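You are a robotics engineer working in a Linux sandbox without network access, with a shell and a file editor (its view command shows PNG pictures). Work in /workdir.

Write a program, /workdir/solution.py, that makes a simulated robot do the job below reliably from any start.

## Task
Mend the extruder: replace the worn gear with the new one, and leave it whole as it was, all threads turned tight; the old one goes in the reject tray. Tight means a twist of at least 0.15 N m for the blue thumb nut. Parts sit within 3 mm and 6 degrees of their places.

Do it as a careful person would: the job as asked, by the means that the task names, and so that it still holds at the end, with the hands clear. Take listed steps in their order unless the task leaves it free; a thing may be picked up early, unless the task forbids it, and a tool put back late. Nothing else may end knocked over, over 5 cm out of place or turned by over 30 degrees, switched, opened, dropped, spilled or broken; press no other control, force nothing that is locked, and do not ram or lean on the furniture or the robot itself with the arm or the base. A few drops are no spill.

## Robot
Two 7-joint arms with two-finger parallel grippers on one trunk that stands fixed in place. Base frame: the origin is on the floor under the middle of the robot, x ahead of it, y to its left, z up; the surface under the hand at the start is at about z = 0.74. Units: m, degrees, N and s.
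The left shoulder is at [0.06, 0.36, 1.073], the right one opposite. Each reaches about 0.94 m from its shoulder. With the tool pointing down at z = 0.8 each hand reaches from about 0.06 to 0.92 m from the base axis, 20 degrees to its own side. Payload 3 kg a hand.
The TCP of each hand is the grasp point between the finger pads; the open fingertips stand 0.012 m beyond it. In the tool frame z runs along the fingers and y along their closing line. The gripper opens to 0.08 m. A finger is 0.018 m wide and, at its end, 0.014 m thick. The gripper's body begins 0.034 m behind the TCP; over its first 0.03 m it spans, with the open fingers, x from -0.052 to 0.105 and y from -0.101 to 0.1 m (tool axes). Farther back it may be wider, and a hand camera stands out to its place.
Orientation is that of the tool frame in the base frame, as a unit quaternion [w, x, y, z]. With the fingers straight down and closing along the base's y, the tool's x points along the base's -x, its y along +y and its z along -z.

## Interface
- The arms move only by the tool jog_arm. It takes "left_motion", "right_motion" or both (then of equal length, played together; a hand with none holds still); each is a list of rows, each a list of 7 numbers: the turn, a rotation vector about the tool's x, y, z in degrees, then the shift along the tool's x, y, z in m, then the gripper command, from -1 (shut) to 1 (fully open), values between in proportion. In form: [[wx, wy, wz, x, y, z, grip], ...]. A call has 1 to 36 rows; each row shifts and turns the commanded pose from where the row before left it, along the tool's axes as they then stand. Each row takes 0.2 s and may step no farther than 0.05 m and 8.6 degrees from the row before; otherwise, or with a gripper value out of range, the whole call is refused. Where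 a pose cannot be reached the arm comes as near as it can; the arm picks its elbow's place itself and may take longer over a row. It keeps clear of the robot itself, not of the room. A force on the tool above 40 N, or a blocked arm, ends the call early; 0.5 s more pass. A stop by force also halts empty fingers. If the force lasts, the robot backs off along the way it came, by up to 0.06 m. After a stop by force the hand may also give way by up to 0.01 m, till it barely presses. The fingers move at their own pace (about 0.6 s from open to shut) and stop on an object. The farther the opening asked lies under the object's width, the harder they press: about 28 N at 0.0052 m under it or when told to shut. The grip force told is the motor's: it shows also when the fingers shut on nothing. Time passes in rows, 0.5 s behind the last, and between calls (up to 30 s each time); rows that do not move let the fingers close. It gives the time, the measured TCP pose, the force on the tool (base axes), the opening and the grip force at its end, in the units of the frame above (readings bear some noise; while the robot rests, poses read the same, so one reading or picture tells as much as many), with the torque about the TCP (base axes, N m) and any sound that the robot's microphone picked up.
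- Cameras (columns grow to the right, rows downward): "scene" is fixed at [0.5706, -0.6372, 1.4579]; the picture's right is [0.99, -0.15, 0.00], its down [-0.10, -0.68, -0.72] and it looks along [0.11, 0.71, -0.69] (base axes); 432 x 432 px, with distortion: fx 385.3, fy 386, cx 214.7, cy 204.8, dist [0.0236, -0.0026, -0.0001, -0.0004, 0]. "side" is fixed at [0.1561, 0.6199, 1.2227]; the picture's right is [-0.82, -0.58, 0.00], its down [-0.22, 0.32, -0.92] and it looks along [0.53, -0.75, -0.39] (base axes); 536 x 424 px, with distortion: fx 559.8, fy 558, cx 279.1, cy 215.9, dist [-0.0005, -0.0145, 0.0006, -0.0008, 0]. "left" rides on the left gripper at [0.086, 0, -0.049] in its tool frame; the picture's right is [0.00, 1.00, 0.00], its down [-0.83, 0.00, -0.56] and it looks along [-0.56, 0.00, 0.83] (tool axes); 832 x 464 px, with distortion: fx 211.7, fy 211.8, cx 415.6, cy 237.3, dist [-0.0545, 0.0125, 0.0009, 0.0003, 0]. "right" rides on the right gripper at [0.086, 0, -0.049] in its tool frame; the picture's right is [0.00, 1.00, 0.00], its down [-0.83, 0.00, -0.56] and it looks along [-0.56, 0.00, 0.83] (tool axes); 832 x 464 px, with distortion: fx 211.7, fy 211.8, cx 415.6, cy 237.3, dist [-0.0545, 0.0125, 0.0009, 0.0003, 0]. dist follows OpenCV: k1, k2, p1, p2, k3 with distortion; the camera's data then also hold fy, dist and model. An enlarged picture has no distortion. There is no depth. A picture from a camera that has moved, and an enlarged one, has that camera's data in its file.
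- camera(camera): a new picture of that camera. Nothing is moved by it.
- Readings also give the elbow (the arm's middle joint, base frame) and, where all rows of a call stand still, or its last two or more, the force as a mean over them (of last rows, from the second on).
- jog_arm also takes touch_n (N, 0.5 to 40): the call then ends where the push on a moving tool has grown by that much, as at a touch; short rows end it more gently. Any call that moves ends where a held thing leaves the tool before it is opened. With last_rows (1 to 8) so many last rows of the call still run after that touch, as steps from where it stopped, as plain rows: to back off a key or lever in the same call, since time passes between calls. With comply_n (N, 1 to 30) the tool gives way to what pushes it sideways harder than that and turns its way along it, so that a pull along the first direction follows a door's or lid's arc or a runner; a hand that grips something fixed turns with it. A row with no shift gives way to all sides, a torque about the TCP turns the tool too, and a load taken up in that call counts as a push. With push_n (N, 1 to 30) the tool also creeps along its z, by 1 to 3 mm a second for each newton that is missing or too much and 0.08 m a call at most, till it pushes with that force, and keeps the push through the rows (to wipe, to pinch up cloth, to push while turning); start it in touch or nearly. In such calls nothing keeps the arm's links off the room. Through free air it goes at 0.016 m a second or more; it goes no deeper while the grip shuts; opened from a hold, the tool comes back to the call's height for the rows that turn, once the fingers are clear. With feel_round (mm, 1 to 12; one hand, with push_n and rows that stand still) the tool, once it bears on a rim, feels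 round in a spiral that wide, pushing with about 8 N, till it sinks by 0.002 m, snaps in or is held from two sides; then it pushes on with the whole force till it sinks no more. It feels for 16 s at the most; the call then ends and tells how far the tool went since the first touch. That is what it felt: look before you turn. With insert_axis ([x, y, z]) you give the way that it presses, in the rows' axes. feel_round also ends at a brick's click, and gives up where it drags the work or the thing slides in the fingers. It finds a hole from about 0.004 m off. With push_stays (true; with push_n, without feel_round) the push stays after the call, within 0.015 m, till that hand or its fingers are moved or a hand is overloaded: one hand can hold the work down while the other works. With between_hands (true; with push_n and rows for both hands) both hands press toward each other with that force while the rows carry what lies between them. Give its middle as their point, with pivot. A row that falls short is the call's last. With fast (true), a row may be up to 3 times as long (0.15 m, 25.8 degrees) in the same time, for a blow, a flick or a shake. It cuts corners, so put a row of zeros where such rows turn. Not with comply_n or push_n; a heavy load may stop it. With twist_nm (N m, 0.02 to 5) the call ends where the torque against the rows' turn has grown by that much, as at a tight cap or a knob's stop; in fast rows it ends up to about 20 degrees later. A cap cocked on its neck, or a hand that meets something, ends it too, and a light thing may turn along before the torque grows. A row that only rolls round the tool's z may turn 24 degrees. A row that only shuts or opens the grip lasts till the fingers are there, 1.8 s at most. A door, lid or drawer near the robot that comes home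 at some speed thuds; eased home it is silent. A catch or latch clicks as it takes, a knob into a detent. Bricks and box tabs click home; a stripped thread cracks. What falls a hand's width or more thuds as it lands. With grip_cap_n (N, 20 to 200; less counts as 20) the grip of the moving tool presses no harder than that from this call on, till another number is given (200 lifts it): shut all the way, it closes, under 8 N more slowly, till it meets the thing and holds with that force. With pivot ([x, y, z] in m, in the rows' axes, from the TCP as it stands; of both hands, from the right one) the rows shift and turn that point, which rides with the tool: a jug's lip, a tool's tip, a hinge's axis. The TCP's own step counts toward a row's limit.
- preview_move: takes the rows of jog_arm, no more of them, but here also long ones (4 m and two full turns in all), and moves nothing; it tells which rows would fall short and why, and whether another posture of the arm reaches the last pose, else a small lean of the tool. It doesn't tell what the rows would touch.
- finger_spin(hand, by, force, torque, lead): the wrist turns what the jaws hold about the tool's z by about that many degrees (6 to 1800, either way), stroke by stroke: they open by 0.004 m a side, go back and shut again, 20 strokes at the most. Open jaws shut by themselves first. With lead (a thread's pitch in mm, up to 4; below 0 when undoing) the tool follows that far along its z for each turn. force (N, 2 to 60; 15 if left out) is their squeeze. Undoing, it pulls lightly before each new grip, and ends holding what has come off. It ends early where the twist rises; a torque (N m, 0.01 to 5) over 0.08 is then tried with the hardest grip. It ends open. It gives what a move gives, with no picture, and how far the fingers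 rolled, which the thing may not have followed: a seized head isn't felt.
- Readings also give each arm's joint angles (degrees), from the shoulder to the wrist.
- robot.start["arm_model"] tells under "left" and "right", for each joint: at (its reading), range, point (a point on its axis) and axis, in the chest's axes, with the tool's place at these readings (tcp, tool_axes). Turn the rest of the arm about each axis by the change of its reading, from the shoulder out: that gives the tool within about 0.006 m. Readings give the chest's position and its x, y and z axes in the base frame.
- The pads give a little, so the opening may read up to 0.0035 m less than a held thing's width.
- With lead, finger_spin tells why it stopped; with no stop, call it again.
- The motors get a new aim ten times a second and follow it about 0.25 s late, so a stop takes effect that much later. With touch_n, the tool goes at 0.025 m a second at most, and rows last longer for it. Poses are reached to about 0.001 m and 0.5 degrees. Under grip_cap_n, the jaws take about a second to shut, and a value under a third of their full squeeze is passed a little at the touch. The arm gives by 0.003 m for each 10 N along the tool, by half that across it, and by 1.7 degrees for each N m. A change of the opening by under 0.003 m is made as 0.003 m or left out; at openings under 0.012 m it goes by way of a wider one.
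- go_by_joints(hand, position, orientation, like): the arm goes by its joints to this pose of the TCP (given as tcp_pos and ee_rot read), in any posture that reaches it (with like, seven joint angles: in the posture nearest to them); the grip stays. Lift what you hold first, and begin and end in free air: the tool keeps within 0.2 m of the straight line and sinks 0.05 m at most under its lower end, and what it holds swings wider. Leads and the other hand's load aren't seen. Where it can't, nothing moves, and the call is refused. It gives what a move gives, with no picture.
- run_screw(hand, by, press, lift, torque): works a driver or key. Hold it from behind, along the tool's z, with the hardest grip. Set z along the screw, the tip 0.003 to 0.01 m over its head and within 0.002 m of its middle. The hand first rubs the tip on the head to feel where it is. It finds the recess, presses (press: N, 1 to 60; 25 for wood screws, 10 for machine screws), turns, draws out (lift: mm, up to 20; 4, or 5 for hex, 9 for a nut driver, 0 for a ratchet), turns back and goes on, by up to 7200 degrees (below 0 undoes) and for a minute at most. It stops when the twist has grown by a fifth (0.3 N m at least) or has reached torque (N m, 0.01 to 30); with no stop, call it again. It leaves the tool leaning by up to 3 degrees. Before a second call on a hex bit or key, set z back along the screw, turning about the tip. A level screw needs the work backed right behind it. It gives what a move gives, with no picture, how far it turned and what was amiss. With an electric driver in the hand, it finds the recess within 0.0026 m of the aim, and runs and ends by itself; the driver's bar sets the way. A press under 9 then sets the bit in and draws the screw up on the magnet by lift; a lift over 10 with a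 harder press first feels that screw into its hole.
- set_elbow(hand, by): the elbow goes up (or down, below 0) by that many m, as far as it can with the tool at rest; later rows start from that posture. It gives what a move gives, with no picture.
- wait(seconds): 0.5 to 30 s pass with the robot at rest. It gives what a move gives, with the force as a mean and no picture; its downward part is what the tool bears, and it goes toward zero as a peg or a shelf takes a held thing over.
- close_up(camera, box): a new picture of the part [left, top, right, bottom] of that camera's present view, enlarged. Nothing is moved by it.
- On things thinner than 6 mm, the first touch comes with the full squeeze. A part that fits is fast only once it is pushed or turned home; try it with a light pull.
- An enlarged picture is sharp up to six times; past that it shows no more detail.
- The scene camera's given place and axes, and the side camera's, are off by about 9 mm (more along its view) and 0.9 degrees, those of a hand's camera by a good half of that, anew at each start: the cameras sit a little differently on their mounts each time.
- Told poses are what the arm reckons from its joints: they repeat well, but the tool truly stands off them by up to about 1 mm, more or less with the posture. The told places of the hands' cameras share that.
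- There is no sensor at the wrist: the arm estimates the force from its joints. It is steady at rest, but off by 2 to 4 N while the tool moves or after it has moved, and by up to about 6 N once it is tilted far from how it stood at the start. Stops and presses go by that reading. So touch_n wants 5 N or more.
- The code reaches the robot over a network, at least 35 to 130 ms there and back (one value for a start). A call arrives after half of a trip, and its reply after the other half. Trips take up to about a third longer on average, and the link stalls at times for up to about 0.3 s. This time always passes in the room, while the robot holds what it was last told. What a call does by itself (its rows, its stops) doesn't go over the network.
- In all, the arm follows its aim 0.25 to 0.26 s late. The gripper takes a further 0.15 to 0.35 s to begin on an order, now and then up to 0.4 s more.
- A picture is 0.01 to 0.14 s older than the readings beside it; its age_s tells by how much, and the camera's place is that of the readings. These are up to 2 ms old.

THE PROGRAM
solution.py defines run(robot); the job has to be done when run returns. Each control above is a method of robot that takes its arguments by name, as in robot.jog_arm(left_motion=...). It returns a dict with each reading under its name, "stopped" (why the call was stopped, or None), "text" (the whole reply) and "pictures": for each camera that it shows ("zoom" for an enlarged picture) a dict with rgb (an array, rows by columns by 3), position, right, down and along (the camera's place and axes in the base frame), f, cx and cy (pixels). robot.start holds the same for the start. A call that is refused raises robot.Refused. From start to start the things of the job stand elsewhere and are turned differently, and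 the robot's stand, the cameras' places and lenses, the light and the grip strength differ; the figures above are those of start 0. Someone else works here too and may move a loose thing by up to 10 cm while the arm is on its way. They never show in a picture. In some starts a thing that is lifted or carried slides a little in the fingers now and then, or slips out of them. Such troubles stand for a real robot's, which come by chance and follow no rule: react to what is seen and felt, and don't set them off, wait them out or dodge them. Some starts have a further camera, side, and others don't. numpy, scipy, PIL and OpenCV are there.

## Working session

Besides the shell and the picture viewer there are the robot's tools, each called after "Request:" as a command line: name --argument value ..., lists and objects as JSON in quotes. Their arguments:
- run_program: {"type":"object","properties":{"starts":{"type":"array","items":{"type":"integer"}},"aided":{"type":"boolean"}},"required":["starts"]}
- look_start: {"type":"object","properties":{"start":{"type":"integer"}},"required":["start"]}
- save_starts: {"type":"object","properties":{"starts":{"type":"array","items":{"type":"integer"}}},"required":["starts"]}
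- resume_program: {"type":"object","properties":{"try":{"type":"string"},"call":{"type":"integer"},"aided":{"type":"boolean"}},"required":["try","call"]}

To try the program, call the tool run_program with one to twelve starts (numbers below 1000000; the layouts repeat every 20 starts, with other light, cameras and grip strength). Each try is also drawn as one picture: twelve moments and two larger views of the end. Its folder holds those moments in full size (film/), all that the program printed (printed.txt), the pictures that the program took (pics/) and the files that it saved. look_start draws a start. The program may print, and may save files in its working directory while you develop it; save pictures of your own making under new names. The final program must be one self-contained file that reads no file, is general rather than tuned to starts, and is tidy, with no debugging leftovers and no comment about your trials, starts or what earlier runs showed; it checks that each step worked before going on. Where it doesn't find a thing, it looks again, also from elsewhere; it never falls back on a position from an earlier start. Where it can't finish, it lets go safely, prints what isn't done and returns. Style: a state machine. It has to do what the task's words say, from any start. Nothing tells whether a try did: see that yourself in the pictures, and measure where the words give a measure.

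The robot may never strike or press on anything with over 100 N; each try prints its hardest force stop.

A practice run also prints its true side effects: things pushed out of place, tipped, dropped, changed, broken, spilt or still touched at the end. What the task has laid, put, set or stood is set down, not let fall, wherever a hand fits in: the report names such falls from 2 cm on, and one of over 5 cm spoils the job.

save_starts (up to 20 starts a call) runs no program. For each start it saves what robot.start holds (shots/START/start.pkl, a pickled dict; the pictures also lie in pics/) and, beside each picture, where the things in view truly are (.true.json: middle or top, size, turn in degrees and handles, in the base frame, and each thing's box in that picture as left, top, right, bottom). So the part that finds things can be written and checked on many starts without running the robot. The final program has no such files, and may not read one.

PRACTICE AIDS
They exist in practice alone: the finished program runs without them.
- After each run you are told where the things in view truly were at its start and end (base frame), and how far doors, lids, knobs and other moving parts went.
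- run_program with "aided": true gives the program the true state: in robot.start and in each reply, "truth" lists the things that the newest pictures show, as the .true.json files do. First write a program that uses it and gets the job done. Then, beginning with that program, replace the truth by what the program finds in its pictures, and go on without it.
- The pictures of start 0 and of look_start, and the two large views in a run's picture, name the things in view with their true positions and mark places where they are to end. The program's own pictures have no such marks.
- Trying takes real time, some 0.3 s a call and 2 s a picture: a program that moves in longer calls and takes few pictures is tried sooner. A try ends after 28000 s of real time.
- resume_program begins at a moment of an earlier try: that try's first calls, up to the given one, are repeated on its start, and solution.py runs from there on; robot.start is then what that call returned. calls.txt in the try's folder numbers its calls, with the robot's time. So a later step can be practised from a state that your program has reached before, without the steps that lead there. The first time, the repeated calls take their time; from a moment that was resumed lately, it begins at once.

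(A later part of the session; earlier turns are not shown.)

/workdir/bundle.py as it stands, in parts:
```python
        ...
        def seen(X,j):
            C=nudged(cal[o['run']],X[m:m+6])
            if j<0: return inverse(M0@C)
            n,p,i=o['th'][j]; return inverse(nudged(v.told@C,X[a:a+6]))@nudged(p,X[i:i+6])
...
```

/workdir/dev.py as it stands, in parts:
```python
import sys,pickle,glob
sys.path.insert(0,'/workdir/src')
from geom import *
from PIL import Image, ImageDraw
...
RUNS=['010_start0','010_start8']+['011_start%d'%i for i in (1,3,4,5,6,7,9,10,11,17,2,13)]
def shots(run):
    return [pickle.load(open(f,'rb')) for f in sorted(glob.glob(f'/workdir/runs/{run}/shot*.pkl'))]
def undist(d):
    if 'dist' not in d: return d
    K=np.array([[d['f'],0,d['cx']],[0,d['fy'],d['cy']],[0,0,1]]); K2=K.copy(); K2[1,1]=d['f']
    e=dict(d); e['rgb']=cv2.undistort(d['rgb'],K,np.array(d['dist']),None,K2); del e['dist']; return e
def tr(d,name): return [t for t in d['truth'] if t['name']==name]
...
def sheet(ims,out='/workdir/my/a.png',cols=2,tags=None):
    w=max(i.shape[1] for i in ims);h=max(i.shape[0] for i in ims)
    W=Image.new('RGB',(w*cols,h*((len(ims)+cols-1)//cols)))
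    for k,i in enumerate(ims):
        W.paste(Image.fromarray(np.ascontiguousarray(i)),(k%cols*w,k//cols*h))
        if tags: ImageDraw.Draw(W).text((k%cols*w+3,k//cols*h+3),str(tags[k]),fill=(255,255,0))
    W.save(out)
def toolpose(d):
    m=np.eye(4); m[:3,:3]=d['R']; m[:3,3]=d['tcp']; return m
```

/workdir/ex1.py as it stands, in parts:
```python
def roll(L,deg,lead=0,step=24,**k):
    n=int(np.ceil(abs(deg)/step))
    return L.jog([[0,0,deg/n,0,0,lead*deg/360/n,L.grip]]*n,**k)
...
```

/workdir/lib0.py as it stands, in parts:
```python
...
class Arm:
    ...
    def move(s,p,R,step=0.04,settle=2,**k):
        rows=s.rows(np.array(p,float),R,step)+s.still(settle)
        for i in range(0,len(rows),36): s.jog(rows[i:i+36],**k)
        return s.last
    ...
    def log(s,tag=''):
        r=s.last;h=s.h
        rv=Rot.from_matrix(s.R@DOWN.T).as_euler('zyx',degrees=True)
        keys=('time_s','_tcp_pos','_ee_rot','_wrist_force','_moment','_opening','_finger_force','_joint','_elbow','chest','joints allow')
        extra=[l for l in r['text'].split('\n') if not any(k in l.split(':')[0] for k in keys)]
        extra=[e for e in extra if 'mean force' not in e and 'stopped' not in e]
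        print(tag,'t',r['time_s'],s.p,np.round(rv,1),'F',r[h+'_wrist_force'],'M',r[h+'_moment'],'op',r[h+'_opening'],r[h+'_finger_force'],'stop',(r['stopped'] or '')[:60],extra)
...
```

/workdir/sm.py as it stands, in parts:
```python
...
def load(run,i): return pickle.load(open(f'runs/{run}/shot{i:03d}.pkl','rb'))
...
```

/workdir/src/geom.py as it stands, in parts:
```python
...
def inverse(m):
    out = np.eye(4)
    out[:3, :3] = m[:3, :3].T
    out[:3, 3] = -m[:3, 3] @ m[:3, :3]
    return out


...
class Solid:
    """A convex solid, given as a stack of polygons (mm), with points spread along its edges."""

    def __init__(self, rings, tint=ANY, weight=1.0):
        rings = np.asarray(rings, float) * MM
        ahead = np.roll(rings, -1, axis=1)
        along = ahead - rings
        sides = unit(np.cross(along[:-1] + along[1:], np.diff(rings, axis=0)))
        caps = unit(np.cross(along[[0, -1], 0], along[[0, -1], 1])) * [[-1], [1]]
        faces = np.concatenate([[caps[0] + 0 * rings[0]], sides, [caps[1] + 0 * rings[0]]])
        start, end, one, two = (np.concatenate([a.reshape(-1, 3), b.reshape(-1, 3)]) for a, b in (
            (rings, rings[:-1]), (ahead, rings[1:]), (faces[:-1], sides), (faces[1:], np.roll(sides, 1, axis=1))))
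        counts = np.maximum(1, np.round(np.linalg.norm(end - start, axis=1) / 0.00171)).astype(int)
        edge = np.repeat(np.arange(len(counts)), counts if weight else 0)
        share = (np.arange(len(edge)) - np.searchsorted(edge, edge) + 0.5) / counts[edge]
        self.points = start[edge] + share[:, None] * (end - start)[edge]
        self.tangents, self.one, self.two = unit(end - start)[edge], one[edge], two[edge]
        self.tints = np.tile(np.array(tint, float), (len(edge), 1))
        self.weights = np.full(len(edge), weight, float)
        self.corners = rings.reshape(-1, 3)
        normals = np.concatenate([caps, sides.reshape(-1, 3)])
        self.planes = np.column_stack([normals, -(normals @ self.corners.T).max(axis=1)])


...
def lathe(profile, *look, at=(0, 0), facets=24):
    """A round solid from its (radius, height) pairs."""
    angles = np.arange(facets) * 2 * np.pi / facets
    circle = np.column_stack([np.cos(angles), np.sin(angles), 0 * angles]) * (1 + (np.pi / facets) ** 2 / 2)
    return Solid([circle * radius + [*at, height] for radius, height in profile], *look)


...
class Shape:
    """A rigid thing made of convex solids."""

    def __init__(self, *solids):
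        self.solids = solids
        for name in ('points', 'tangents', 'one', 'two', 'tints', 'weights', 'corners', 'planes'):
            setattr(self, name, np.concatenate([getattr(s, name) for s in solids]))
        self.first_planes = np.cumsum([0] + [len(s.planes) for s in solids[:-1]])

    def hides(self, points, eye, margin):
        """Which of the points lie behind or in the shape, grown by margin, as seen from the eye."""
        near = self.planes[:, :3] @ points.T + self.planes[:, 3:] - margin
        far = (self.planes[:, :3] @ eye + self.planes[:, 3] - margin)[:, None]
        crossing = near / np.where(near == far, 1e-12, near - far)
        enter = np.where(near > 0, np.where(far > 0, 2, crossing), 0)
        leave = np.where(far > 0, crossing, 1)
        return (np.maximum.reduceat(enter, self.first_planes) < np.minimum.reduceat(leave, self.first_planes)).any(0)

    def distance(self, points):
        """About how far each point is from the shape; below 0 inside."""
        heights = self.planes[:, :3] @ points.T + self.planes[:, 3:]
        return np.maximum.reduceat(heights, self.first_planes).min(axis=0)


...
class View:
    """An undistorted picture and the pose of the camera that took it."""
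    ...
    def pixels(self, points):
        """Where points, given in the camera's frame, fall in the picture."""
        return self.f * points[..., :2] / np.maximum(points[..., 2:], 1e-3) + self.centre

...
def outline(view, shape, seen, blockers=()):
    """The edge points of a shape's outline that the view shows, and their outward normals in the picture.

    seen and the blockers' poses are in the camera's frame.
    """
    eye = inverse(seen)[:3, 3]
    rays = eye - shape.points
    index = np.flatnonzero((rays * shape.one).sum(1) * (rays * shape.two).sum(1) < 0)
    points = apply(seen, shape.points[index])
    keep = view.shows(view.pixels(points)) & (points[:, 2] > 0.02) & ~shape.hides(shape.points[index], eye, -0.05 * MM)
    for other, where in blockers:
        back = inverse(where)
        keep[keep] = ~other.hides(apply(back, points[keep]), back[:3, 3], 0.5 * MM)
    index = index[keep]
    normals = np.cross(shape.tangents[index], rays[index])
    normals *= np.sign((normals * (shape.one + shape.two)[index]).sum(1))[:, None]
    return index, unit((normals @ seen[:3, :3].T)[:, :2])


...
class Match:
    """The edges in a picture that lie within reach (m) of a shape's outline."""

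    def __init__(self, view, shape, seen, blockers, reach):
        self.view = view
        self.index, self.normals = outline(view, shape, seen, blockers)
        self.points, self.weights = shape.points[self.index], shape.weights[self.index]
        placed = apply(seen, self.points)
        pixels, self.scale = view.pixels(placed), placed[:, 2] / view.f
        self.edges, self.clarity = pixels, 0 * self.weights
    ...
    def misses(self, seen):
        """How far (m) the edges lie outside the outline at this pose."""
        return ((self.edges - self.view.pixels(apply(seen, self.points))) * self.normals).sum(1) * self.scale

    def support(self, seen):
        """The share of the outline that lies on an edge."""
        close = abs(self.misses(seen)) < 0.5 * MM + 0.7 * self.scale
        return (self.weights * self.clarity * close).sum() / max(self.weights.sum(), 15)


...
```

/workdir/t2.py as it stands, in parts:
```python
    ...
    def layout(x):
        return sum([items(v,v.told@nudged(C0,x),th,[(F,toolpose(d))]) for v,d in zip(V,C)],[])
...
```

```bash
cd /workdir; python3 - <<'E'
from dev import *
s=pickle.load(open('shots/0/start.pkl','rb'))
for h in ('left','right'):
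    m=s['arm_model'][h]; print(h,m['at'],m['range'])
P=[]
for i in range(20):
    s=pickle.load(open(f'shots/{i}/start.pkl','rb')); P.append(list(s['left_tcp_pos'])+list(s['right_tcp_pos'])+[s['left_joint angles'][6],s['right_joint angles'][6]])
print(np.min(P,0),np.max(P,0))
for run in RUNS[1:5]:
    for h in ('left','right'):
        o=np.array([(inverse(toolpose(d))@View(d).told)[:3,3]*1e3 for d in shots(run) if d['hand']==h]); print(run,h,o.mean(0),o.std(0))
print([ (t['name'],t.get('size')) for t in shots(RUNS[0])[0]['truth']])
E
ls runs/011_start9/pics | sed -n '5,12p'; grep -E "^(more|open)" runs/011_start*/printed.txt | sed -E 's/.*start([0-9]+).*:(more|open) t [0-9.]+ \[ ?([0-9.]+) +([-0-9.]+) +([0-9.]+) *\].*M \[.*, (.*)\] op.*/\1 \2 \5 \6/' | awk '{printf "%s%s", ($2=="more"&&p!="more")? "\n"$1" z="$3" ":"", " "$4; p=$2}'
```

```text
left [4.44, -2.89, 0.38, 117.71, 0.02, 65.21, 4.84] [[-164.0, 164.0], [-99.0, 99.0], [-164.0, 164.0], [6.0, 174.0], [-164.0, 164.0], [-33.0, 179.0], [-209.0, 119.0]]
right [13.43, -6.35, 5.53, 129.08, 0.73, 57.25, 18.51] [[-164.0, 164.0], [-99.0, 99.0], [-164.0, 164.0], [6.0, 174.0], [-164.0, 164.0], [-33.0, 179.0], [-209.0, 119.0]]
[ 0.43  0.12  1.01  0.41 -0.31  1.01 -4.2   5.7 ] [ 0.62  0.4   1.11  0.67 -0.05  1.1  25.3  39.9 ]
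010_start8 left [ 86.18  -0.08 -48.85] [0.24 0.29 0.22]
010_start8 right [ 85.5    1.45 -48.4 ] [0.23 0.21 0.16]
011_start1 left [ 85.98  -0.17 -48.86] [0.16 0.2  0.23]
011_start1 right [ 87.32   0.34 -48.39] [0.34 0.21 0.22]
011_start3 left [ 85.88   0.07 -48.81] [0.24 0.23 0.26]
011_start3 right [ 86.1   -1.22 -48.5 ] [0.23 0.1  0.11]
011_start4 left [ 85.92  -0.15 -48.81] [0.21 0.23 0.16]
011_start4 right [ 86.96   0.34 -48.39] [0.08 0.07 0.2 ]
[('new gear', [0.018, 0.018, 0.016]), ('extruder cover', [0.116, 0.036, 0.008]), ('blue thumb nut', [0.024, 0.024, 0.014]), ('blue thumb nut', [0.024, 0.024, 0.014]), ('feed wheel', [0.03, 0.03, 0.014]), ('worn gear', [0.018, 0.018, 0.016]), ('scrap', [0.094, 0.074]), ('extruder body', [0.14, 0.09, 0.103]), ('extruder parts board', [0.74, 0.29, 0.016]), ('reject tray', [0.1, 0.08, 0.025])]
000_scene.json
000_scene.png
000_side.json
000_side.png
003_left.json
003_left.png
006_zoom.json
006_zoom.png

1 z=0.8459  0.41 0.11 0.24 0.4 0.11
1 z=0.8457  0.64 0.53 0.22 0.5 0.28
10 z=0.8458  0.31 0.21 0.06 -0.06 -0.27
10 z=0.8463  0.1 0.22 -0.26 0.03 -0.13
11 z=0.8462  0.33 0.18 0.18 -0.01 0.02
11 z=0.8463  -0.02 0.05 -0.04 0.06 0.07
3 z=0.8468  0.27 0.38 0.18 0.37 0.04
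3 z=1.0185  0.04 -0.07 0.09 0.09 0.1
4 z=0.846  0.36 0.22 0.4 -0.05 -0.13
4 z=0.8572  0.06 0.13 0.14 -0.1 -0.09
5 z=0.8458  0.09 0.31 0.38 0.32 0.03
6 z=0.8446  0.45 0.32 0.29 0.37 0.06
6 z=0.8543  0.1 0.1 -0.03 0.04 0.1
7 z=0.846  0.03 -0.1 -0.11 -0.07 -0.08
7 z=0.8428  -0.22 0.25 0.24 0.3 0.29
9 z=0.8455  0.16 0.13 0.14 0.36 0.07
9 z=0.8449  0.41 0.6 0.57 0.51 0.14
```

```bash
cd /workdir; cp src/geom.py geom_old.py; sed -i "s#sys.path.insert(0,'/workdir/src')##; s#from geom import#from geom_old import#" dev.py
cat > src/1_geom.py <<'E'
"""Replace the worn gear of an extruder and leave the extruder whole.

The hand cameras are calibrated on the fingers and the extruder. Things are found by laying the outlines of
simple solid models on the edges in the pictures. A state machine moves one part at a time and checks each move.
"""
from enum import Enum, auto
from functools import lru_cache

import cv2
import numpy as np
from scipy.spatial.transform import Rotation

MM = 1e-3
TABLE = 0.74  # about the height of the table top


# ---------------------------------------------------------------- poses

def unit(v):
    return v / np.maximum(np.linalg.norm(v, axis=-1, keepdims=True), 1e-12)


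def pose(shift=(0, 0, 0), turn=(0, 0, 0)):
    """A 4 x 4 transform from a shift and a rotation vector in degrees."""
    m = np.eye(4)
    m[:3, :3] = cv2.Rodrigues(np.radians(np.asarray(turn, float)))[0]
    m[:3, 3] = shift
    return m


def upright(position, yaw):
    return pose(position, (0, 0, yaw))


def raised(m, height):
    return pose((0, 0, height)) @ m


def nudged(m, x):
    """The pose shifted by x[:3] and turned by x[3:], in its own axes."""
    return m @ pose(x[:3], x[3:])


def apply(m, points):
    return np.asarray(points) @ m[:3, :3].T + m[:3, 3]


def inverse(m):
    out = np.eye(4)
    out[:3, :3] = m[:3, :3].T
    out[:3, 3] = -m[:3, 3] @ m[:3, :3]
    return out


def turn_of(m):
    return Rotation.from_matrix(m[:3, :3]).as_rotvec(degrees=True)


def heading(m):
    return np.degrees(np.arctan2(m[1, 0] - m[0, 1], m[0, 0] + m[1, 1]))


def tilt(m):
    return np.degrees(np.arccos(np.clip(m[2, 2], -1, 1)))


def apart(a, b):
    return np.linalg.norm(a[:3, 3] - b[:3, 3])


def wrap(angle, about=0, period=360):
    """The equivalent of the angle that is nearest to another."""
    return about + (angle - about + period / 2) % period - period / 2


def steps(limit, pitch):
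    count = int(limit / pitch + 1e-6)
    return np.arange(-count, count + 1) * pitch


def grid(xs, ys, zs=(0,)):
    return np.stack(np.meshgrid(xs, ys, zs, indexing='ij'), -1).reshape(-1, 3).astype(float)


# ---------------------------------------------------------------- solids

# A tint is a mix of R, G and B that is higher on a solid than beside it.
RED, BLUE, YELLOW = (1, -0.5, -0.5), (-0.9, -0.1, 1), (0.7, 0.3, -1)
LIGHT, DARK, ANY = (0.4, 0.4, 0.4), (-0.4, -0.4, -0.4), (0, 0, 0)
BULK = (ANY, 0)  # the look of a solid that hides and obstructs but is not looked for


class Solid:
    """A convex solid, given as a stack of polygons (mm), with points spread along its edges."""

    def __init__(self, rings, tint=ANY, weight=1.0):
        rings = np.asarray(rings, float) * MM
        ahead = np.roll(rings, -1, axis=1)
        along = ahead - rings
        sides = unit(np.cross(along[:-1] + along[1:], np.diff(rings, axis=0)))
        caps = unit(np.cross(along[[0, -1], 0], along[[0, -1], 1])) * [[-1], [1]]
        faces = np.concatenate([[caps[0] + 0 * rings[0]], sides, [caps[1] + 0 * rings[0]]])
        start, end, one, two = (np.concatenate([a.reshape(-1, 3), b.reshape(-1, 3)]) for a, b in (
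            (rings, rings[:-1]), (ahead, rings[1:]), (faces[:-1], sides), (faces[1:], np.roll(sides, 1, axis=1))))
        counts = np.maximum(1, np.round(np.linalg.norm(end - start, axis=1) / (1.7 * MM))).astype(int)
        edge = np.repeat(np.arange(len(counts)), counts if weight else 0)
        share = (np.arange(len(edge)) - np.searchsorted(edge, edge) + 0.5) / counts[edge]
        self.points = start[edge] + share[:, None] * (end - start)[edge]
        self.tangents, self.one, self.two = unit(end - start)[edge], one[edge], two[edge]
        self.tints = np.tile(np.array(tint, float), (len(edge), 1))
        self.weights = np.full(len(edge), weight, float)
        self.corners = rings.reshape(-1, 3)
        normals = np.concatenate([caps, sides.reshape(-1, 3)])
        self.planes = np.column_stack([normals, -(normals @ self.corners.T).max(axis=1)])


def rectangle(x, y, z):
    """x and y are ranges; a single number stands for plus and minus that."""
    (x0, x1), (y0, y1) = ((-v, v) if np.isscalar(v) else sorted(v) for v in (x, y))
    return [(x0, y0, z), (x1, y0, z), (x1, y1, z), (x0, y1, z)]


def box(x, y, z, *look):
    return Solid([rectangle(x, y, level) for level in z], *look)


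def lathe(profile, *look, x=0, facets=24):
    """A round solid from its (radius, height) pairs."""
    angles = np.arange(facets) * 2 * np.pi / facets
    circle = np.column_stack([np.cos(angles), np.sin(angles), 0 * angles]) * (1 + (np.pi / facets) ** 2 / 2)
    return Solid([circle * radius + [x, 0, height] for radius, height in profile], *look)


def disc(radius, height, *look, **layout):
    """A round mark, or the mouth of a hole, on a level face."""
    return lathe([(radius, height - 0.01), (radius, height + 0.01)], *look, **layout)


class Shape:
    """A rigid thing made of convex solids."""

    def __init__(self, *solids):
        self.solids = solids
        for name in ('points', 'tangents', 'one', 'two', 'tints', 'weights', 'corners', 'planes'):
            setattr(self, name, np.concatenate([getattr(s, name) for s in solids]))
        self.first_planes = np.cumsum([0] + [len(s.planes) for s in solids[:-1]])
        self.skin = np.concatenate([self.corners, self.points[::3]])

    def hides(self, points, eye, margin):
        """Which of the points lie behind or in the shape, grown by margin, as seen from the eye."""
        near = self.planes[:, :3] @ points.T + self.planes[:, 3:] - margin
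        far = (self.planes[:, :3] @ eye + self.planes[:, 3] - margin)[:, None]
        crossing = near / np.where(near == far, 1e-12, near - far)
        enter = np.maximum.reduceat(np.where(near > 0, np.where(far > 0, 2, crossing), 0), self.first_planes)
        leave = np.minimum.reduceat(np.where(far > 0, crossing, 1), self.first_planes)
        return (enter < leave).any(axis=0)

    def distance(self, points):
        """About how far each point is from the shape; below 0 inside."""
        heights = self.planes[:, :3] @ points.T + self.planes[:, 3:]
        return np.maximum.reduceat(heights, self.first_planes).min(axis=0)


def gap(one, one_at, two, two_at):
    """About the distance between two placed shapes; below 0 where they overlap."""
    between = inverse(one_at) @ two_at
    return min(one.distance(apply(between, two.skin)).min(), two.distance(apply(inverse(between), one.skin)).min())


# ---------------------------------------------------------------- the things' shapes (mm)

# The origin of the extruder, the tray and the board is at the level of the board's top; x is their long axis.
STUD = 46
EXTRUDER = Shape(
    box(69.8, 44.8, (0, 8.7), DARK, 0.5), box(21, 21, (8.7, 49), *BULK), box(57.6, 22.9, (49, 54), RED),
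    lathe([(3.75, 54), (3.75, 101.9), (2.55, 103.1)], ANY, 2, facets=16),
    *[lathe([(7, 54), (7, 78)], *BULK, x=x, facets=12) for x in (STUD, -STUD)],
    *[lathe([(2.95, 78), (2.95, 90.6), (1.95, 91.6)], x=x, facets=12) for x in (STUD, -STUD)])
TRAY = Shape(box(49.5, 39.5, (0, 24.5), RED))
TRAY_FLOOR = 4 * MM
BOARD = Shape(box(370, 145, (-1, 0), BLUE))
BOARD_THICKNESS = 8 * MM

# The origin of a part is its middle.
NEW_GEAR = Shape(lathe([(9.5, -6.6), (9.5, -1.5)], YELLOW), lathe([(9, -1.5), (9, 7.25), (8.4, 7.85)], YELLOW),
                 disc(4.1, 7.85, ANY, 0.5))
WORN_GEAR = Shape(lathe([(9.5, -7.5), (9.5, -0.6)], BLUE), lathe([(9, -0.6), (9, 7.6), (8.5, 8.3)]),
                  disc(5, 8.3, DARK, 0.5))
BEARING = Shape(lathe([(10.4, -3.5), (10.8, -3.1), (10.8, 3.35), (10.4, 3.75)]),
                disc(9.2, 3.75, DARK), disc(6.2, 3.77, LIGHT))
COVER = Shape(box(57.9, 17.85, (-4, 3.8)), disc(4.7, 3.8, facets=16),
              *[disc(3.6, 3.8, x=x, facets=16) for x in (STUD, -STUD)])
NUT = Shape(lathe([(11.8, -4), (11.8, 6), (9.7, 7.2)], BLUE, 0.5), disc(5.9, 7.2, YELLOW, 2))
WHEEL = Shape(lathe([(14.9, -4.8), (14.4, 5.9), (13.4, 7)], YELLOW))


# A hand's frame is the tool's, turned so that z points up from the TCP and the camera is towards -x.
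TOOL = np.diag([-1.0, 1.0, -1.0, 1.0])
FINGERTIP = 12 * MM


def finger_bulk(opening):
    half = opening / 2 / MM
    return [solid for s in (1, -1) for solid in (
        box(9, (s * half, s * (half + 14)), (-FINGERTIP / MM, 6), *BULK),
        Solid([rectangle(9, (s * (half + 8), s * (half + 16)), 6),
               rectangle(9, (s * (half + 24), s * (half + 36)), 34)], *BULK))]


@lru_cache(maxsize=None)
def hand_bulk(opening):
    """The room that a hand takes up."""
    return Shape(*finger_bulk(opening), box((-105, 52), 101, (34, 120), ANY, 1))


@lru_cache(maxsize=None)
def hand_outline(opening):
    """What the camera sees of its own hand: the dark pads, the fingers behind them and the palm."""
    half = opening / 2 / MM
    pads = [solid for s in (1, -1) for solid in (
        box(8.57, (s * (half + 1), s * (half + 9.39)), (-9.25, 6.09), DARK),
        box(9.07, (s * (half - 0.3), s * (half + 2.5)), (-9.75, 6.59), *BULK),
        box(8.47, (s * (half + 9.39), s * (half + 14)), (-9.25, 6.09), *BULK))]
    return Shape(*pads, *finger_bulk(opening)[1::2], box(32, 101, (34, 90), *BULK))


# ---------------------------------------------------------------- finding outlines in pictures

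class View:
    """An undistorted picture, and the hand that took it as it then stood."""

    def __init__(self, picture, hand):
        self.rgb = np.asarray(picture['rgb'], np.float32)
        self.f, self.centre = picture['f'], np.array([picture['cx'], picture['cy']])
        self.size = np.array(self.rgb.shape[1::-1])
        self.hand, self.hand_pose, self.fingers = hand, hand.pose, hand_outline(round(hand.opening, 4))
        self.softened = {}

    @property
    def camera(self):
        return self.hand_pose @ self.hand.mount

    def pixels(self, points):
        """Where points, given in the camera's frame, fall in the picture."""
        return self.f * points[..., :2] / np.maximum(points[..., 2:], 1e-3) + self.centre

    def shows(self, pixels):
        return ((pixels > 3) & (pixels < self.size - 4)).all(axis=-1)

    def soft(self, width):
        if width not in self.softened:
            self.softened[width] = cv2.GaussianBlur(self.rgb, (0, 0), width)
        return self.softened[width]

    def arrange(self, shape, at, others, camera=None):
        """A placed shape and the placed shapes that may hide it, in the camera's frame."""
        back = inverse(self.camera if camera is None else camera)
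        blockers = list(others) + ([] if shape is self.fingers else [(self.fingers, self.hand_pose)])
        return self, shape, back @ at, [(other, back @ where) for other, where in blockers]


def sample(image, pixels):
    return cv2.remap(image, pixels.astype(np.float32), None, cv2.INTER_LINEAR, borderMode=cv2.BORDER_REPLICATE)


def outline(view, shape, seen, blockers):
    """The edge points of a shape's outline that the view shows, and their outward normals in the picture."""
    eye = inverse(seen)[:3, 3]
    rays = eye - shape.points
    index = np.flatnonzero((rays * shape.one).sum(1) * (rays * shape.two).sum(1) < 0)
    points = apply(seen, shape.points[index])
    keep = view.shows(view.pixels(points)) & (points[:, 2] > 0.02)
    keep[keep] = ~shape.hides(shape.points[index[keep]], eye, -0.05 * MM)
    for other, where in blockers:
        back = inverse(where)
        keep[keep] = ~other.hides(apply(back, points[keep]), back[:3, 3], 0.5 * MM)
    index = index[keep]
    normals = np.cross(shape.tangents[index], rays[index])
    normals *= np.sign((normals * (shape.one + shape.two)[index]).sum(1))[:, None]
    return index, unit((normals @ seen[:3, :3].T)[:, :2])


def falloff(change, tints, leniency=0.0):
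    """How much each tint falls in a change of colour; without a tint, how large the change is."""
    size = 0.6 * np.linalg.norm(change, axis=-1)
    tinted = np.maximum(-np.einsum('nkc,nc->nk', change, tints), leniency * size)
    return np.where(tints.any(axis=1)[:, None], tinted, size)


class Match:
    """The edges in a picture that lie within reach (m) of a shape's outline."""

    def __init__(self, view, shape, seen, blockers, reach):
        index, self.normals = outline(view, shape, seen, blockers)
        self.view, self.points, self.weights = view, shape.points[index], shape.weights[index]
        placed = apply(seen, self.points)
        pixels, self.scale = view.pixels(placed), placed[:, 2] / view.f
        self.edges, self.clarity = pixels, 0 * self.weights
        if len(index) == 0:
            return
        span = np.maximum(reach / self.scale, 2.0)[:, None]
        offsets = steps(span.max() + 4, 1)
        line = pixels[:, None] + offsets[:, None] * self.normals[:, None]
        along = self.normals[:, None, ::-1] * [1.3, -1.3]
        colours = sum(sample(view.rgb, line + k * along) for k in (-1, 0, 1)) / 3
        slopes = cv2.filter2D(colours, -1, np.array([[-1, -3, -4, 0, 4, 3, 1]]) / 26)
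        fall = falloff(slopes, shape.tints[index], 0.2)
        peaks = (fall >= np.roll(fall, 1, 1)) & (fall > np.roll(fall, -1, 1)) & (abs(offsets) <= span + 0.5)
        contrast = fall / (colours.mean(axis=2) + 30)
        merit = np.sqrt(np.clip(contrast, 0, 0.1)) * peaks * np.exp(-(offsets / span) ** 2)
        rows, best = np.arange(len(index)), merit.argmax(axis=1).clip(1, len(offsets) - 2)
        before, top, after = (fall[rows, best + k] for k in (-1, 0, 1))
        fraction = np.clip((after - before) / np.maximum(2 * (2 * top - before - after), 1e-6), -1, 1)
        self.edges = pixels + (offsets[best] + fraction)[:, None] * self.normals
        self.clarity = np.clip((contrast[rows, best] - 0.006) / 0.02, 0, 1) * (merit[rows, best] > 0)

    def misses(self, seen):
        """How far (m) the edges lie outside the outline at this pose."""
        return ((self.edges - self.view.pixels(apply(seen, self.points))) * self.normals).sum(1) * self.scale

    def support(self, seen):
        """The share of the outline that lies on an edge."""
        close = abs(self.misses(seen)) < 0.5 * MM + 0.7 * self.scale
        return (self.weights * self.clarity * close).sum() / max(self.weights.sum(), 15)


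def adjust(layout, spread, reach):
    """Find the parameters that lay outlines on the edges within reach of them.

    layout(x) lists arranged shapes; spread tells about how far each parameter may stray from 0.
    Gives the parameters and the support of each outline.
    """
    spread = np.asarray(spread, float)
    free = np.flatnonzero(spread)
    x = np.zeros(len(spread))

    def misses(values):
        return np.concatenate([m.misses(item[2]) for m, item in zip(matches, layout(values))])

    for span in (reach, 0.7 * reach, 0.5 * reach, 1 * MM, 0.7 * MM):
        matches = [Match(*item, span) for item in layout(x)]
        miss = misses(x)
        slopes = np.column_stack([(misses(x + 1e-4 * np.diag(spread)[i]) - miss) / 1e-4 for i in free])
        trust = np.concatenate([m.weights * m.clarity / (0.6 * MM + m.scale) ** 2 for m in matches])
        blur = np.concatenate([0.15 * MM + 0.3 * m.scale for m in matches])
        step = np.zeros(len(free))
        for slack in span * np.array([1, 0.5, 0.3, 0.3]):
            weighted = slopes.T * trust / (1 + ((miss + slopes @ step) / (blur + slack)) ** 2) ** 2
            step = -np.linalg.solve(weighted @ slopes + np.eye(len(free)), weighted @ miss + x[free] / spread[free])
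        x[free] += step * spread[free]
    return x, [m.support(item[2]) for m, item in zip(matches, layout(x))]


def refine(views, shape, at, others, spread, reach=2.5 * MM):
    """The pose near a given one that fits the views best, and its support in the last of them."""
    arranged = [view.arrange(shape, at, others) for view in views]
    x, support = adjust(lambda x: [(v, s, nudged(seen, x), b) for v, s, seen, b in arranged], spread, reach)
    return nudged(at, x), support[-1]


def scores(view, shape, seen, blockers, shifts, pitch):
    """How well an outline fits when moved by each of the shifts (camera's axes), which lie pitch apart."""
    index, normals = outline(view, shape, seen, blockers)
    if len(index) < 15:
        return np.zeros(len(shifts))
    stride = 1 + len(index) // 100
    index, normals = index[::stride], normals[::stride]
    points = apply(seen, shape.points[index])
    width = max(0.75, round(2 * pitch * view.f / points[:, 2].mean()) / 4)
    soft, pixels = view.soft(width), view.pixels(points[:, None] + shifts)
    across = normals[:, None] * width
    along = across[..., ::-1] * [1, -1]
    inner, outer = sample(soft, pixels - across), sample(soft, pixels + across)
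    askew = 0.3 * np.linalg.norm(sample(soft, pixels + along) - sample(soft, pixels - along), axis=-1)
    contrast = (falloff(outer - inner, shape.tints[index]) - askew) / ((inner + outer).mean(axis=2) / 2 + 30)
    return shape.weights[index] @ (np.clip(contrast / 0.12, 0, 1) * view.shows(pixels)) / shape.weights[index].sum()


def search(view, members, starts, shifts, pitch, others=()):
    """For each start, the best of the shifts (base axes) for a group of shapes; as (score, pose), best first.

    members lists the shapes with their poses in the group's frame.
    """
    found, moves = [], shifts @ view.camera[:3, :3]
    for start in starts:
        placed = [(shape, start @ local) for shape, local in members]
        total = np.mean([scores(*view.arrange(*item, [p for p in placed if p is not item] + list(others)), moves, pitch)
                         for item in placed], axis=0)
        found.append((total.max(), pose(shifts[total.argmax()]) @ start))
    return sorted(found, key=lambda item: -item[0])


def search_around(view, shape, starts, radius, pitch):
    """The same for one shape over a wide level area, tile by tile."""
    tile = steps(0.03, pitch)
    centres = grid(*[steps(radius + 0.029, 0.06)] * 2)
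    return search(view, [(shape, np.eye(4))], [pose(c) @ start for c in centres for start in starts],
                  grid(tile, tile), pitch)
E
cat > t4.py <<'E'
# offline checks of the vision on the recorded pictures
exec(open('src/1_geom.py').read())
import pickle,glob,time,sys
from dev import shots,RUNS,undist,tr,sheet
import geom_old
M0=pose((0.086,0,-0.049))@np.array([[0,-.827,-.5622,0],[1,0,0,0],[0,-.5622,.827,0],[0,0,0,1]])
M0[:3,:3]=Rotation.from_matrix(M0[:3,:3]).as_matrix()
cal=pickle.load(open('my/cal.pkl','rb'))
class FH:
    def __init__(s,d,C=np.eye(4)):
        s.pose=geom_old.View(d).told@inverse(M0)@TOOL; s.opening=d['opening']; s.mount=TOOL@M0@C
def view(d,C=np.eye(4)): return View(undist(d),FH(d,C))
def tp(t,z=None):
    c=list(t['centre'])
    if z is not None: c[2]=z
    return upright(c,t['yaw'])
SH={'new gear':NEW_GEAR,'worn gear':WORN_GEAR,'ball bearing':BEARING,'extruder cover':COVER,'feed wheel':WHEEL,'blue thumb nut':NUT}
GROUP=[(EXTRUDER,np.eye(4)),(COVER,pose((0,0,.082))),(WHEEL,pose((0,0,.1))),(NUT,pose((.046,0,.093))),(NUT,pose((-.046,0,.093)))]
if __name__=='__main__':
  for run in RUNS:
    d=shots(run)[0]; v=view(d); t0=time.time()
    E=tp(tr(d,'extruder body')[0],0.748)
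    W=search_around(v,WHEEL,[pose((0.6,0.05,0.848))],0.27,0.003); t1=time.time()
    G=[]
    for s,w in W[:4]:
        a=steps(0.006,0.003)
        G.append(search(v,GROUP,[upright(w[:3,3]-[0,0,.1],y) for y in range(-180,0,10)],grid(a,a),0.004)[0])
    print(run,[(round(s,2),round(g[0],2),round(apart(g[1],E)*1e3)) for (s,w),g in zip(W,G)],heading(G[0][1]).round(),round(t1-t0,1),round(time.time()-t1,1),end=' ')
    v=view(d,cal[run]); t0=time.time()
    T=search_around(v,TRAY,[upright((E[0,3],E[1,3],0.748),y) for y in range(0,180,15)],0.3,0.006)
    t=tp(tr(d,'reject tray')[0],0.748); p,s=refine([v],TRAY,T[0][1],[(s,E@l) for s,l in GROUP],[.005,.005,0,0,0,10],0.006)
    print('tray',round(T[0][0],2),round(s,2),round(apart(p,t)*1e3,1),wrap(heading(p)-heading(t),0,180).round(1),round(time.time()-t0,1),end=' ')
    a=steps(0.06,0.004); B=search(v,[(BOARD,np.eye(4))],[E@upright((0,0,0),y) for y in steps(6,1.5)],grid(a,a),0.004)[0]
    p,s=refine([v],BOARD,B[1],[],[.005,.005,0,0,0,2],0.006); print('board',round(B[0],2),round(s,2),round(apart(p,E)*1e3,1))
E
python3 t4.py
```

```text
010_start0 [(np.float64(1.0), np.float64(0.9), 7), (np.float64(0.64), np.float64(0.57), 1), (np.float64(0.57), np.float64(0.33), 210), (np.float64(0.52), np.float64(0.22), 154)] -90.0 0.3 0.6 tray 0.95 0.47 3.0 0.6 2.8 board 0.69 0.5 3.7
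010_start8 [(np.float64(1.0), np.float64(0.88), 7), (np.float64(0.58), np.float64(0.28), 275), (np.float64(0.51), np.float64(0.24), 61), (np.float64(0.51), np.float64(0.19), 208)] -90.0 0.3 0.5 tray 0.9 0.72 1.7 0.8 2.1 board 0.64 0.79 2.4
011_start1 [(np.float64(0.99), np.float64(0.86), 6), (np.float64(0.59), np.float64(0.22), 296), (np.float64(0.54), np.float64(0.21), 232), (np.float64(0.51), np.float64(0.26), 111)] -90.0 0.3 0.6 tray 0.92 0.83 1.0 0.1 2.4 board 0.58 0.73 3.4
011_start3 [(np.float64(1.0), np.float64(0.89), 5), (np.float64(0.64), np.float64(0.33), 259), (np.float64(0.64), np.float64(0.33), 259), (np.float64(0.61), np.float64(0.23), 260)] -90.0 0.2 0.5 tray 0.78 0.78 0.3 -0.1 1.9 board 0.63 0.84 3.1
011_start4 [(np.float64(1.0), np.float64(0.91), 4), (np.float64(0.56), np.float64(0.31), 260), (np.float64(0.55), np.float64(0.22), 301), (np.float64(0.52), np.float64(0.18), 51)] -90.0 0.3 0.5 tray 0.78 0.2 213.9 88.5 1.7 board 0.67 0.82 4.0
011_start5 [(np.float64(1.0), np.float64(0.91), 4), (np.float64(0.64), np.float64(0.87), 1), (np.float64(0.54), np.float64(0.29), 218), (np.float64(0.53), np.float64(0.21), 221)] -90.0 0.2 0.5 tray 0.96 0.68 2.6 -0.2 2.3 board 0.72 0.5 4.6
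011_start6 [(np.float64(1.0), np.float64(0.88), 6), (np.float64(0.98), np.float64(0.88), 6), (np.float64(0.77), np.float64(0.26), 209), (np.float64(0.69), np.float64(0.22), 152)] -90.0 0.3 0.5 tray 0.93 0.58 3.4 0.1 2.2 board 0.67 0.5 3.7
011_start7 [(np.float64(1.0), np.float64(0.86), 6), (np.float64(0.94), np.float64(0.86), 6), (np.float64(0.54), np.float64(0.29), 197), (np.float64(0.51), np.float64(0.21), 143)] -90.0 0.2 0.5 tray 0.96 0.48 4.6 0.4 2.3 board 0.64 0.5 4.4
011_start9 [(np.float64(1.0), np.float64(0.86), 10), (np.float64(0.8), np.float64(0.2), 168), (np.float64(0.75), np.float64(0.23), 212), (np.float64(0.62), np.float64(0.24), 299)] -90.0 0.3 0.5 tray 0.96 0.21 55.1 29.5 1.8 board 0.64 0.81 2.5
011_start10 [(np.float64(1.0), np.float64(0.89), 6), (np.float64(0.68), np.float64(0.23), 246), (np.float64(0.58), np.float64(0.28), 242), (np.float64(0.51), np.float64(0.2), 166)] -90.0 0.3 0.5 tray 0.96 0.67 1.1 0.1 2.0 board 0.58 0.78 2.7
011_start11 [(np.float64(1.0), np.float64(0.88), 4), (np.float64(0.59), np.float64(0.22), 288), (np.float64(0.53), np.float64(0.19), 151), (np.float64(0.52), np.float64(0.26), 218)] -90.0 0.3 0.5 tray 0.96 0.72 4.9 0.0 2.0 board 0.58 0.72 5.7
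011_start17 [(np.float64(0.99), np.float64(0.9), 3), (np.float64(0.89), np.float64(0.89), 3), (np.float64(0.65), np.float64(0.23), 145), (np.float64(0.65), np.float64(0.24), 214)] -90.0 0.2 0.5 tray 0.93 0.68 3.4 0.4 2.2 board 0.67 0.5 3.8
011_start2 [(np.float64(1.0), np.float64(0.9), 1), (np.float64(0.59), np.float64(0.18), 140), (np.float64(0.55), np.float64(0.24), 69), (np.float64(0.53), np.float64(0.28), 178)] -90.0 0.3 0.5 tray 0.94 0.66 3.9 0.6 2.2 board 0.64 0.5 3.1
011_start13 [(np.float64(1.0), np.float64(0.88), 3), (np.float64(0.92), np.float64(0.88), 3), (np.float64(0.72), np.float64(0.25), 224), (np.float64(0.63), np.float64(0.21), 165)] -90.0 0.3 0.5 tray 0.95 0.57 3.8 0.2 2.1 board 0.63 0.5 4.8
```

```bash
cd /workdir; python3 - <<'E'
s=open('src/1_geom.py').read()
s=s.replace('''    """The edge points of a shape's outline that the view shows, and their outward normals in the picture."""
    eye = inverse(seen)[:3, 3]
    rays = eye - shape.points
    index = np.flatnonzero((rays * shape.one).sum(1) * (rays * shape.two).sum(1) < 0)
    points = apply(seen, shape.points[index])
    keep = view.shows(view.pixels(points)) & (points[:, 2] > 0.02)
    keep[keep] = ~shape.hides(shape.points[index[keep]], eye, -0.05 * MM)
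''','''    """The points of a shape's outline that the view shows, their outward normals in the picture, and their weights.

    The weights add up to 1, or to less where much of the outline is out of sight.
    """
    eye = inverse(seen)[:3, 3]
    rays = eye - shape.points
    index = np.flatnonzero((rays * shape.one).sum(1) * (rays * shape.two).sum(1) < 0)
    index = index[~shape.hides(shape.points[index], eye, -0.05 * MM)]
    whole = shape.weights[index].sum()
    points = apply(seen, shape.points[index])
    keep = view.shows(view.pixels(points)) & (points[:, 2] > 0.02)
''')
s=s.replace('''    return index, unit((normals @ seen[:3, :3].T)[:, :2])
''','''    weights = shape.weights[index]
    return index, unit((normals @ seen[:3, :3].T)[:, :2]), weights / max(weights.sum(), 0.5 * whole, 1)
''')
s=s.replace("        index, self.normals = outline(view, shape, seen, blockers)","        index, self.normals, self.shares = outline(view, shape, seen, blockers)")
s=s.replace("        return (self.weights * self.clarity * close).sum() / max(self.weights.sum(), 15)","        return self.shares @ (self.clarity * close)")
s=s.replace('''    index, normals = outline(view, shape, seen, blockers)
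    if len(index) < 15:
        return np.zeros(len(shifts))
    stride = 1 + len(index) // 100
    index, normals = index[::stride], normals[::stride]
''','''    index, normals, shares = outline(view, shape, seen, blockers)
    if len(index) == 0:
        return np.zeros(len(shifts))
    stride = 1 + len(index) // 100
    index, normals, shares = index[::stride], normals[::stride], shares[::stride] * stride
''')
s=s.replace("    return shape.weights[index] @ (np.clip(contrast / 0.12, 0, 1) * view.shows(pixels)) / shape.weights[index].sum()","    return shares @ (np.clip(contrast / 0.12, 0, 1) * view.shows(pixels))")
open('src/1_geom.py','w').write(s)
E
cat > t5.py <<'E'
exec(open('t4.py').read().split("if __name__")[0])
# tray dimensions
obs=[]
for run in RUNS:
    for d in shots(run):
        if d['tag'] in('survey','wide','cal') and tr(d,'reject tray'):
            v=view(d,cal[run]); E=tp(tr(d,'extruder body')[0],0.748)
            obs.append((v,tp(tr(d,'reject tray')[0],0.748),[(s,E@l) for s,l in GROUP]))
def mk(p):
    def ring(x,y,z,c): return [(x-c,-y,z),(x,c-y,z),(x,y-c,z),(x-c,y,z),(c-x,y,z),(-x,y-c,z),(-x,c-y,z),(c-x,-y,z)]
    return Shape(Solid([ring(p[0],p[1],p[5],3),ring(p[2],p[3],p[4],3)],RED))
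p=np.array([49,39,50,40,24.5,1.])
for reach in (.004,.003,.002,.001,.001):
    S=mk(p); dP=[(mk(p+1e-6*e).points-S.points)/1e-6 for e in np.eye(6)]; A=np.eye(6); b=np.zeros(6); sup=[]
    for v,t,o in obs:
        it=v.arrange(S,t,o); m=Match(*it,reach); idx=outline(*it)[0]
        if len(idx)<20: continue
        r=m.misses(it[2]); P=m.points; J=[]; sup.append(m.support(it[2]))
        for g in dP: m.points=P+g[idx]*1e-3; J.append((m.misses(it[2])-r)/1e-3)
        J=np.array(J); w=m.clarity/(0.6*MM+m.scale)**2/(1+(r/(.0004+.3*reach))**2)**2; A+=(J*w)@J.T; b+=(J*w)@r
    p-=np.linalg.solve(A,b); print(p,np.median(sup))
# clutter measure
ims=[]
for run,tag in (('011_start9','all parked'),('011_start4','pick extruder cover'),('010_start8','all parked'),('011_start11','pick new gear')):
    d=[d for d in shots(run) if d['tag']==tag][0]; v=view(d,cal[run])
    w=max(1,round(0.6*MM*v.f/0.15)); soft=np.log(v.soft(w)+20)
    g=np.sqrt((cv2.Sobel(soft,-1,1,0)**2+cv2.Sobel(soft,-1,0,1)**2).mean(2))/8*w
    im=v.rgb.copy(); im[g>0.02]=(255,255,0); im[g>0.035]=(255,0,0); ims.append(im[::-1,::-1].astype(np.uint8))
sheet(ims)
E
python3 t5.py
```

```text
[48.52 38.69 49.83 39.99 24.4   1.75] 0.5818903318903318
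[48.19 38.5  49.79 40.01 24.36  1.68] 0.7599126637554586
[47.93 38.41 49.79 40.05 24.33  1.53] 0.7983870967741935
[47.72 38.36 49.81 40.1  24.29  1.39] 0.8245614035087718
[47.56 38.31 49.82 40.14 24.26  1.26] 0.8189655172413792Traceback (most recent call last):
  File "/workdir/t5.py", line 25, in <module>
    d=[d for d in shots(run) if d['tag']==tag][0]; v=view(d,cal[run])
      ~~~~~~~~~~~~~~~~~~~~~~~~~~~~~~~~~~~~~~~~^^^
IndexError: list index out of range
```

View /workdir/my/a.png

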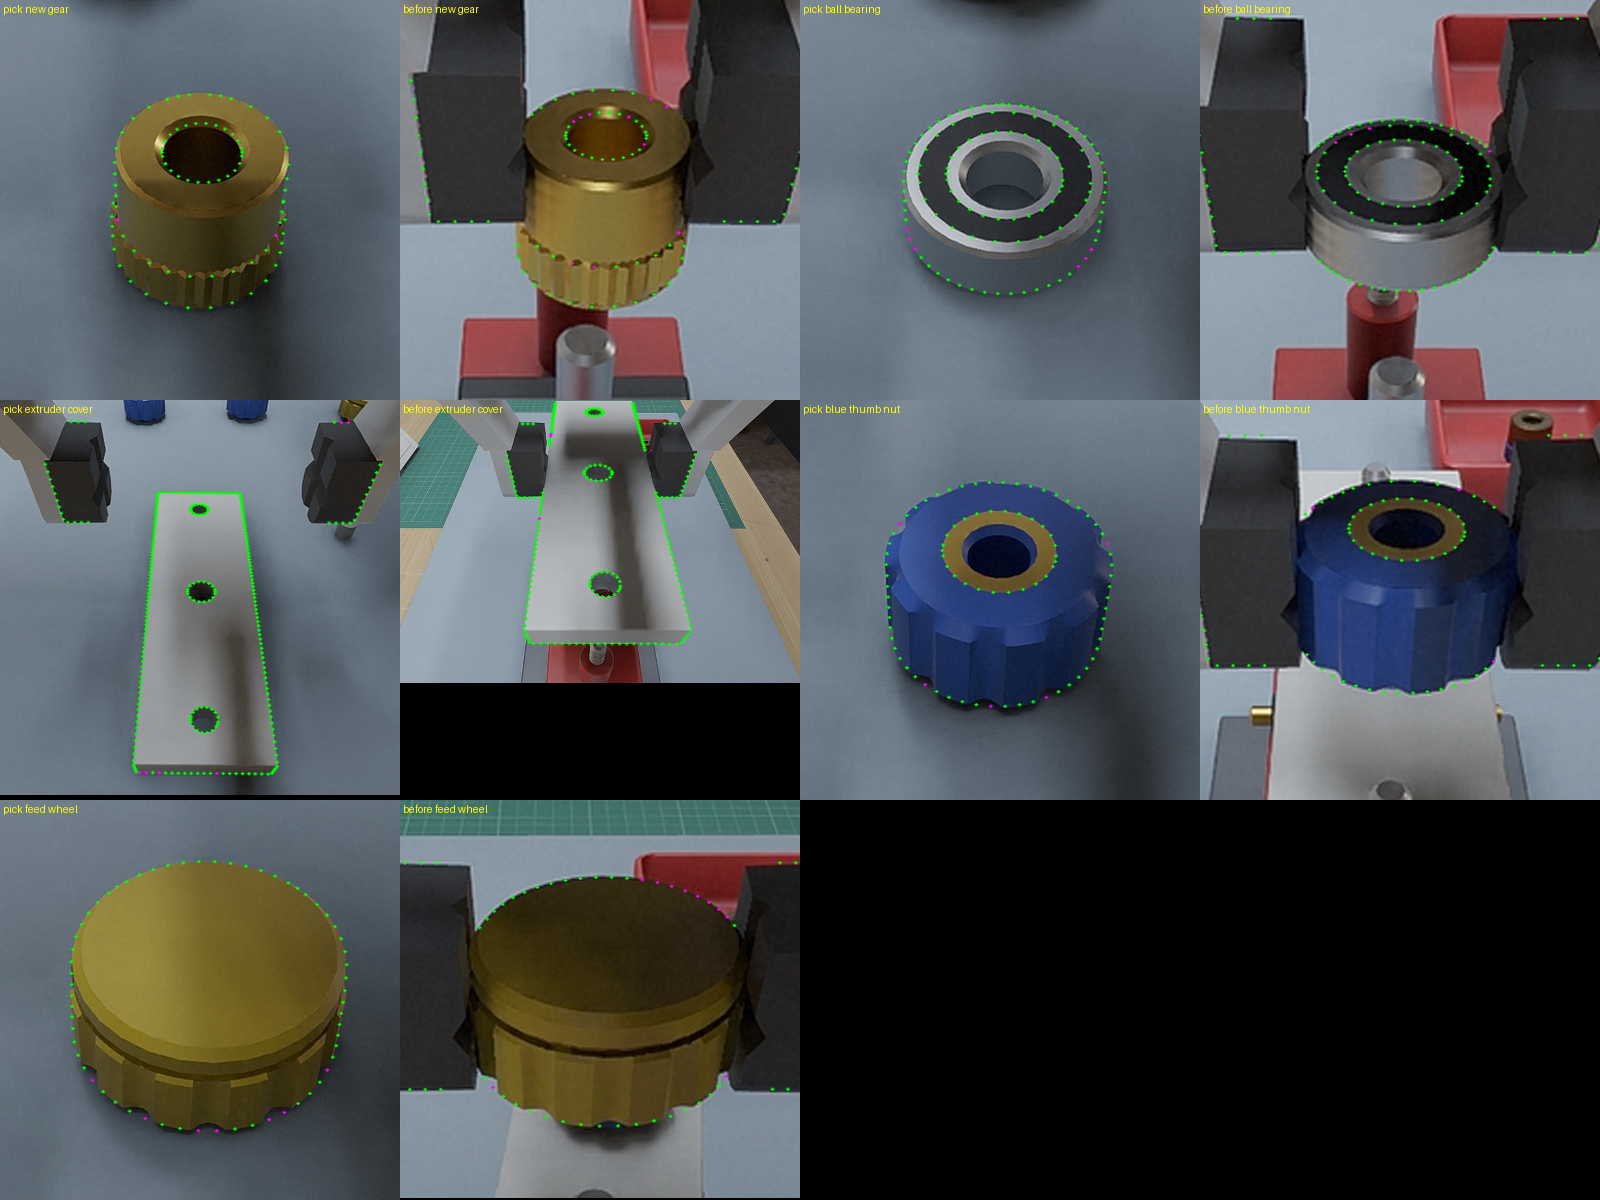

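```bash
cd /workdir; sed -i "s/('010_start8','all parked')/('011_start10','all parked')/; s/^for reach in (.004,.003,.002,.001,.001):/for reach in ():/; s/^for run in RUNS:/for run in []:/" t5.py; python3 t5.py
```

```text
(no output)
```

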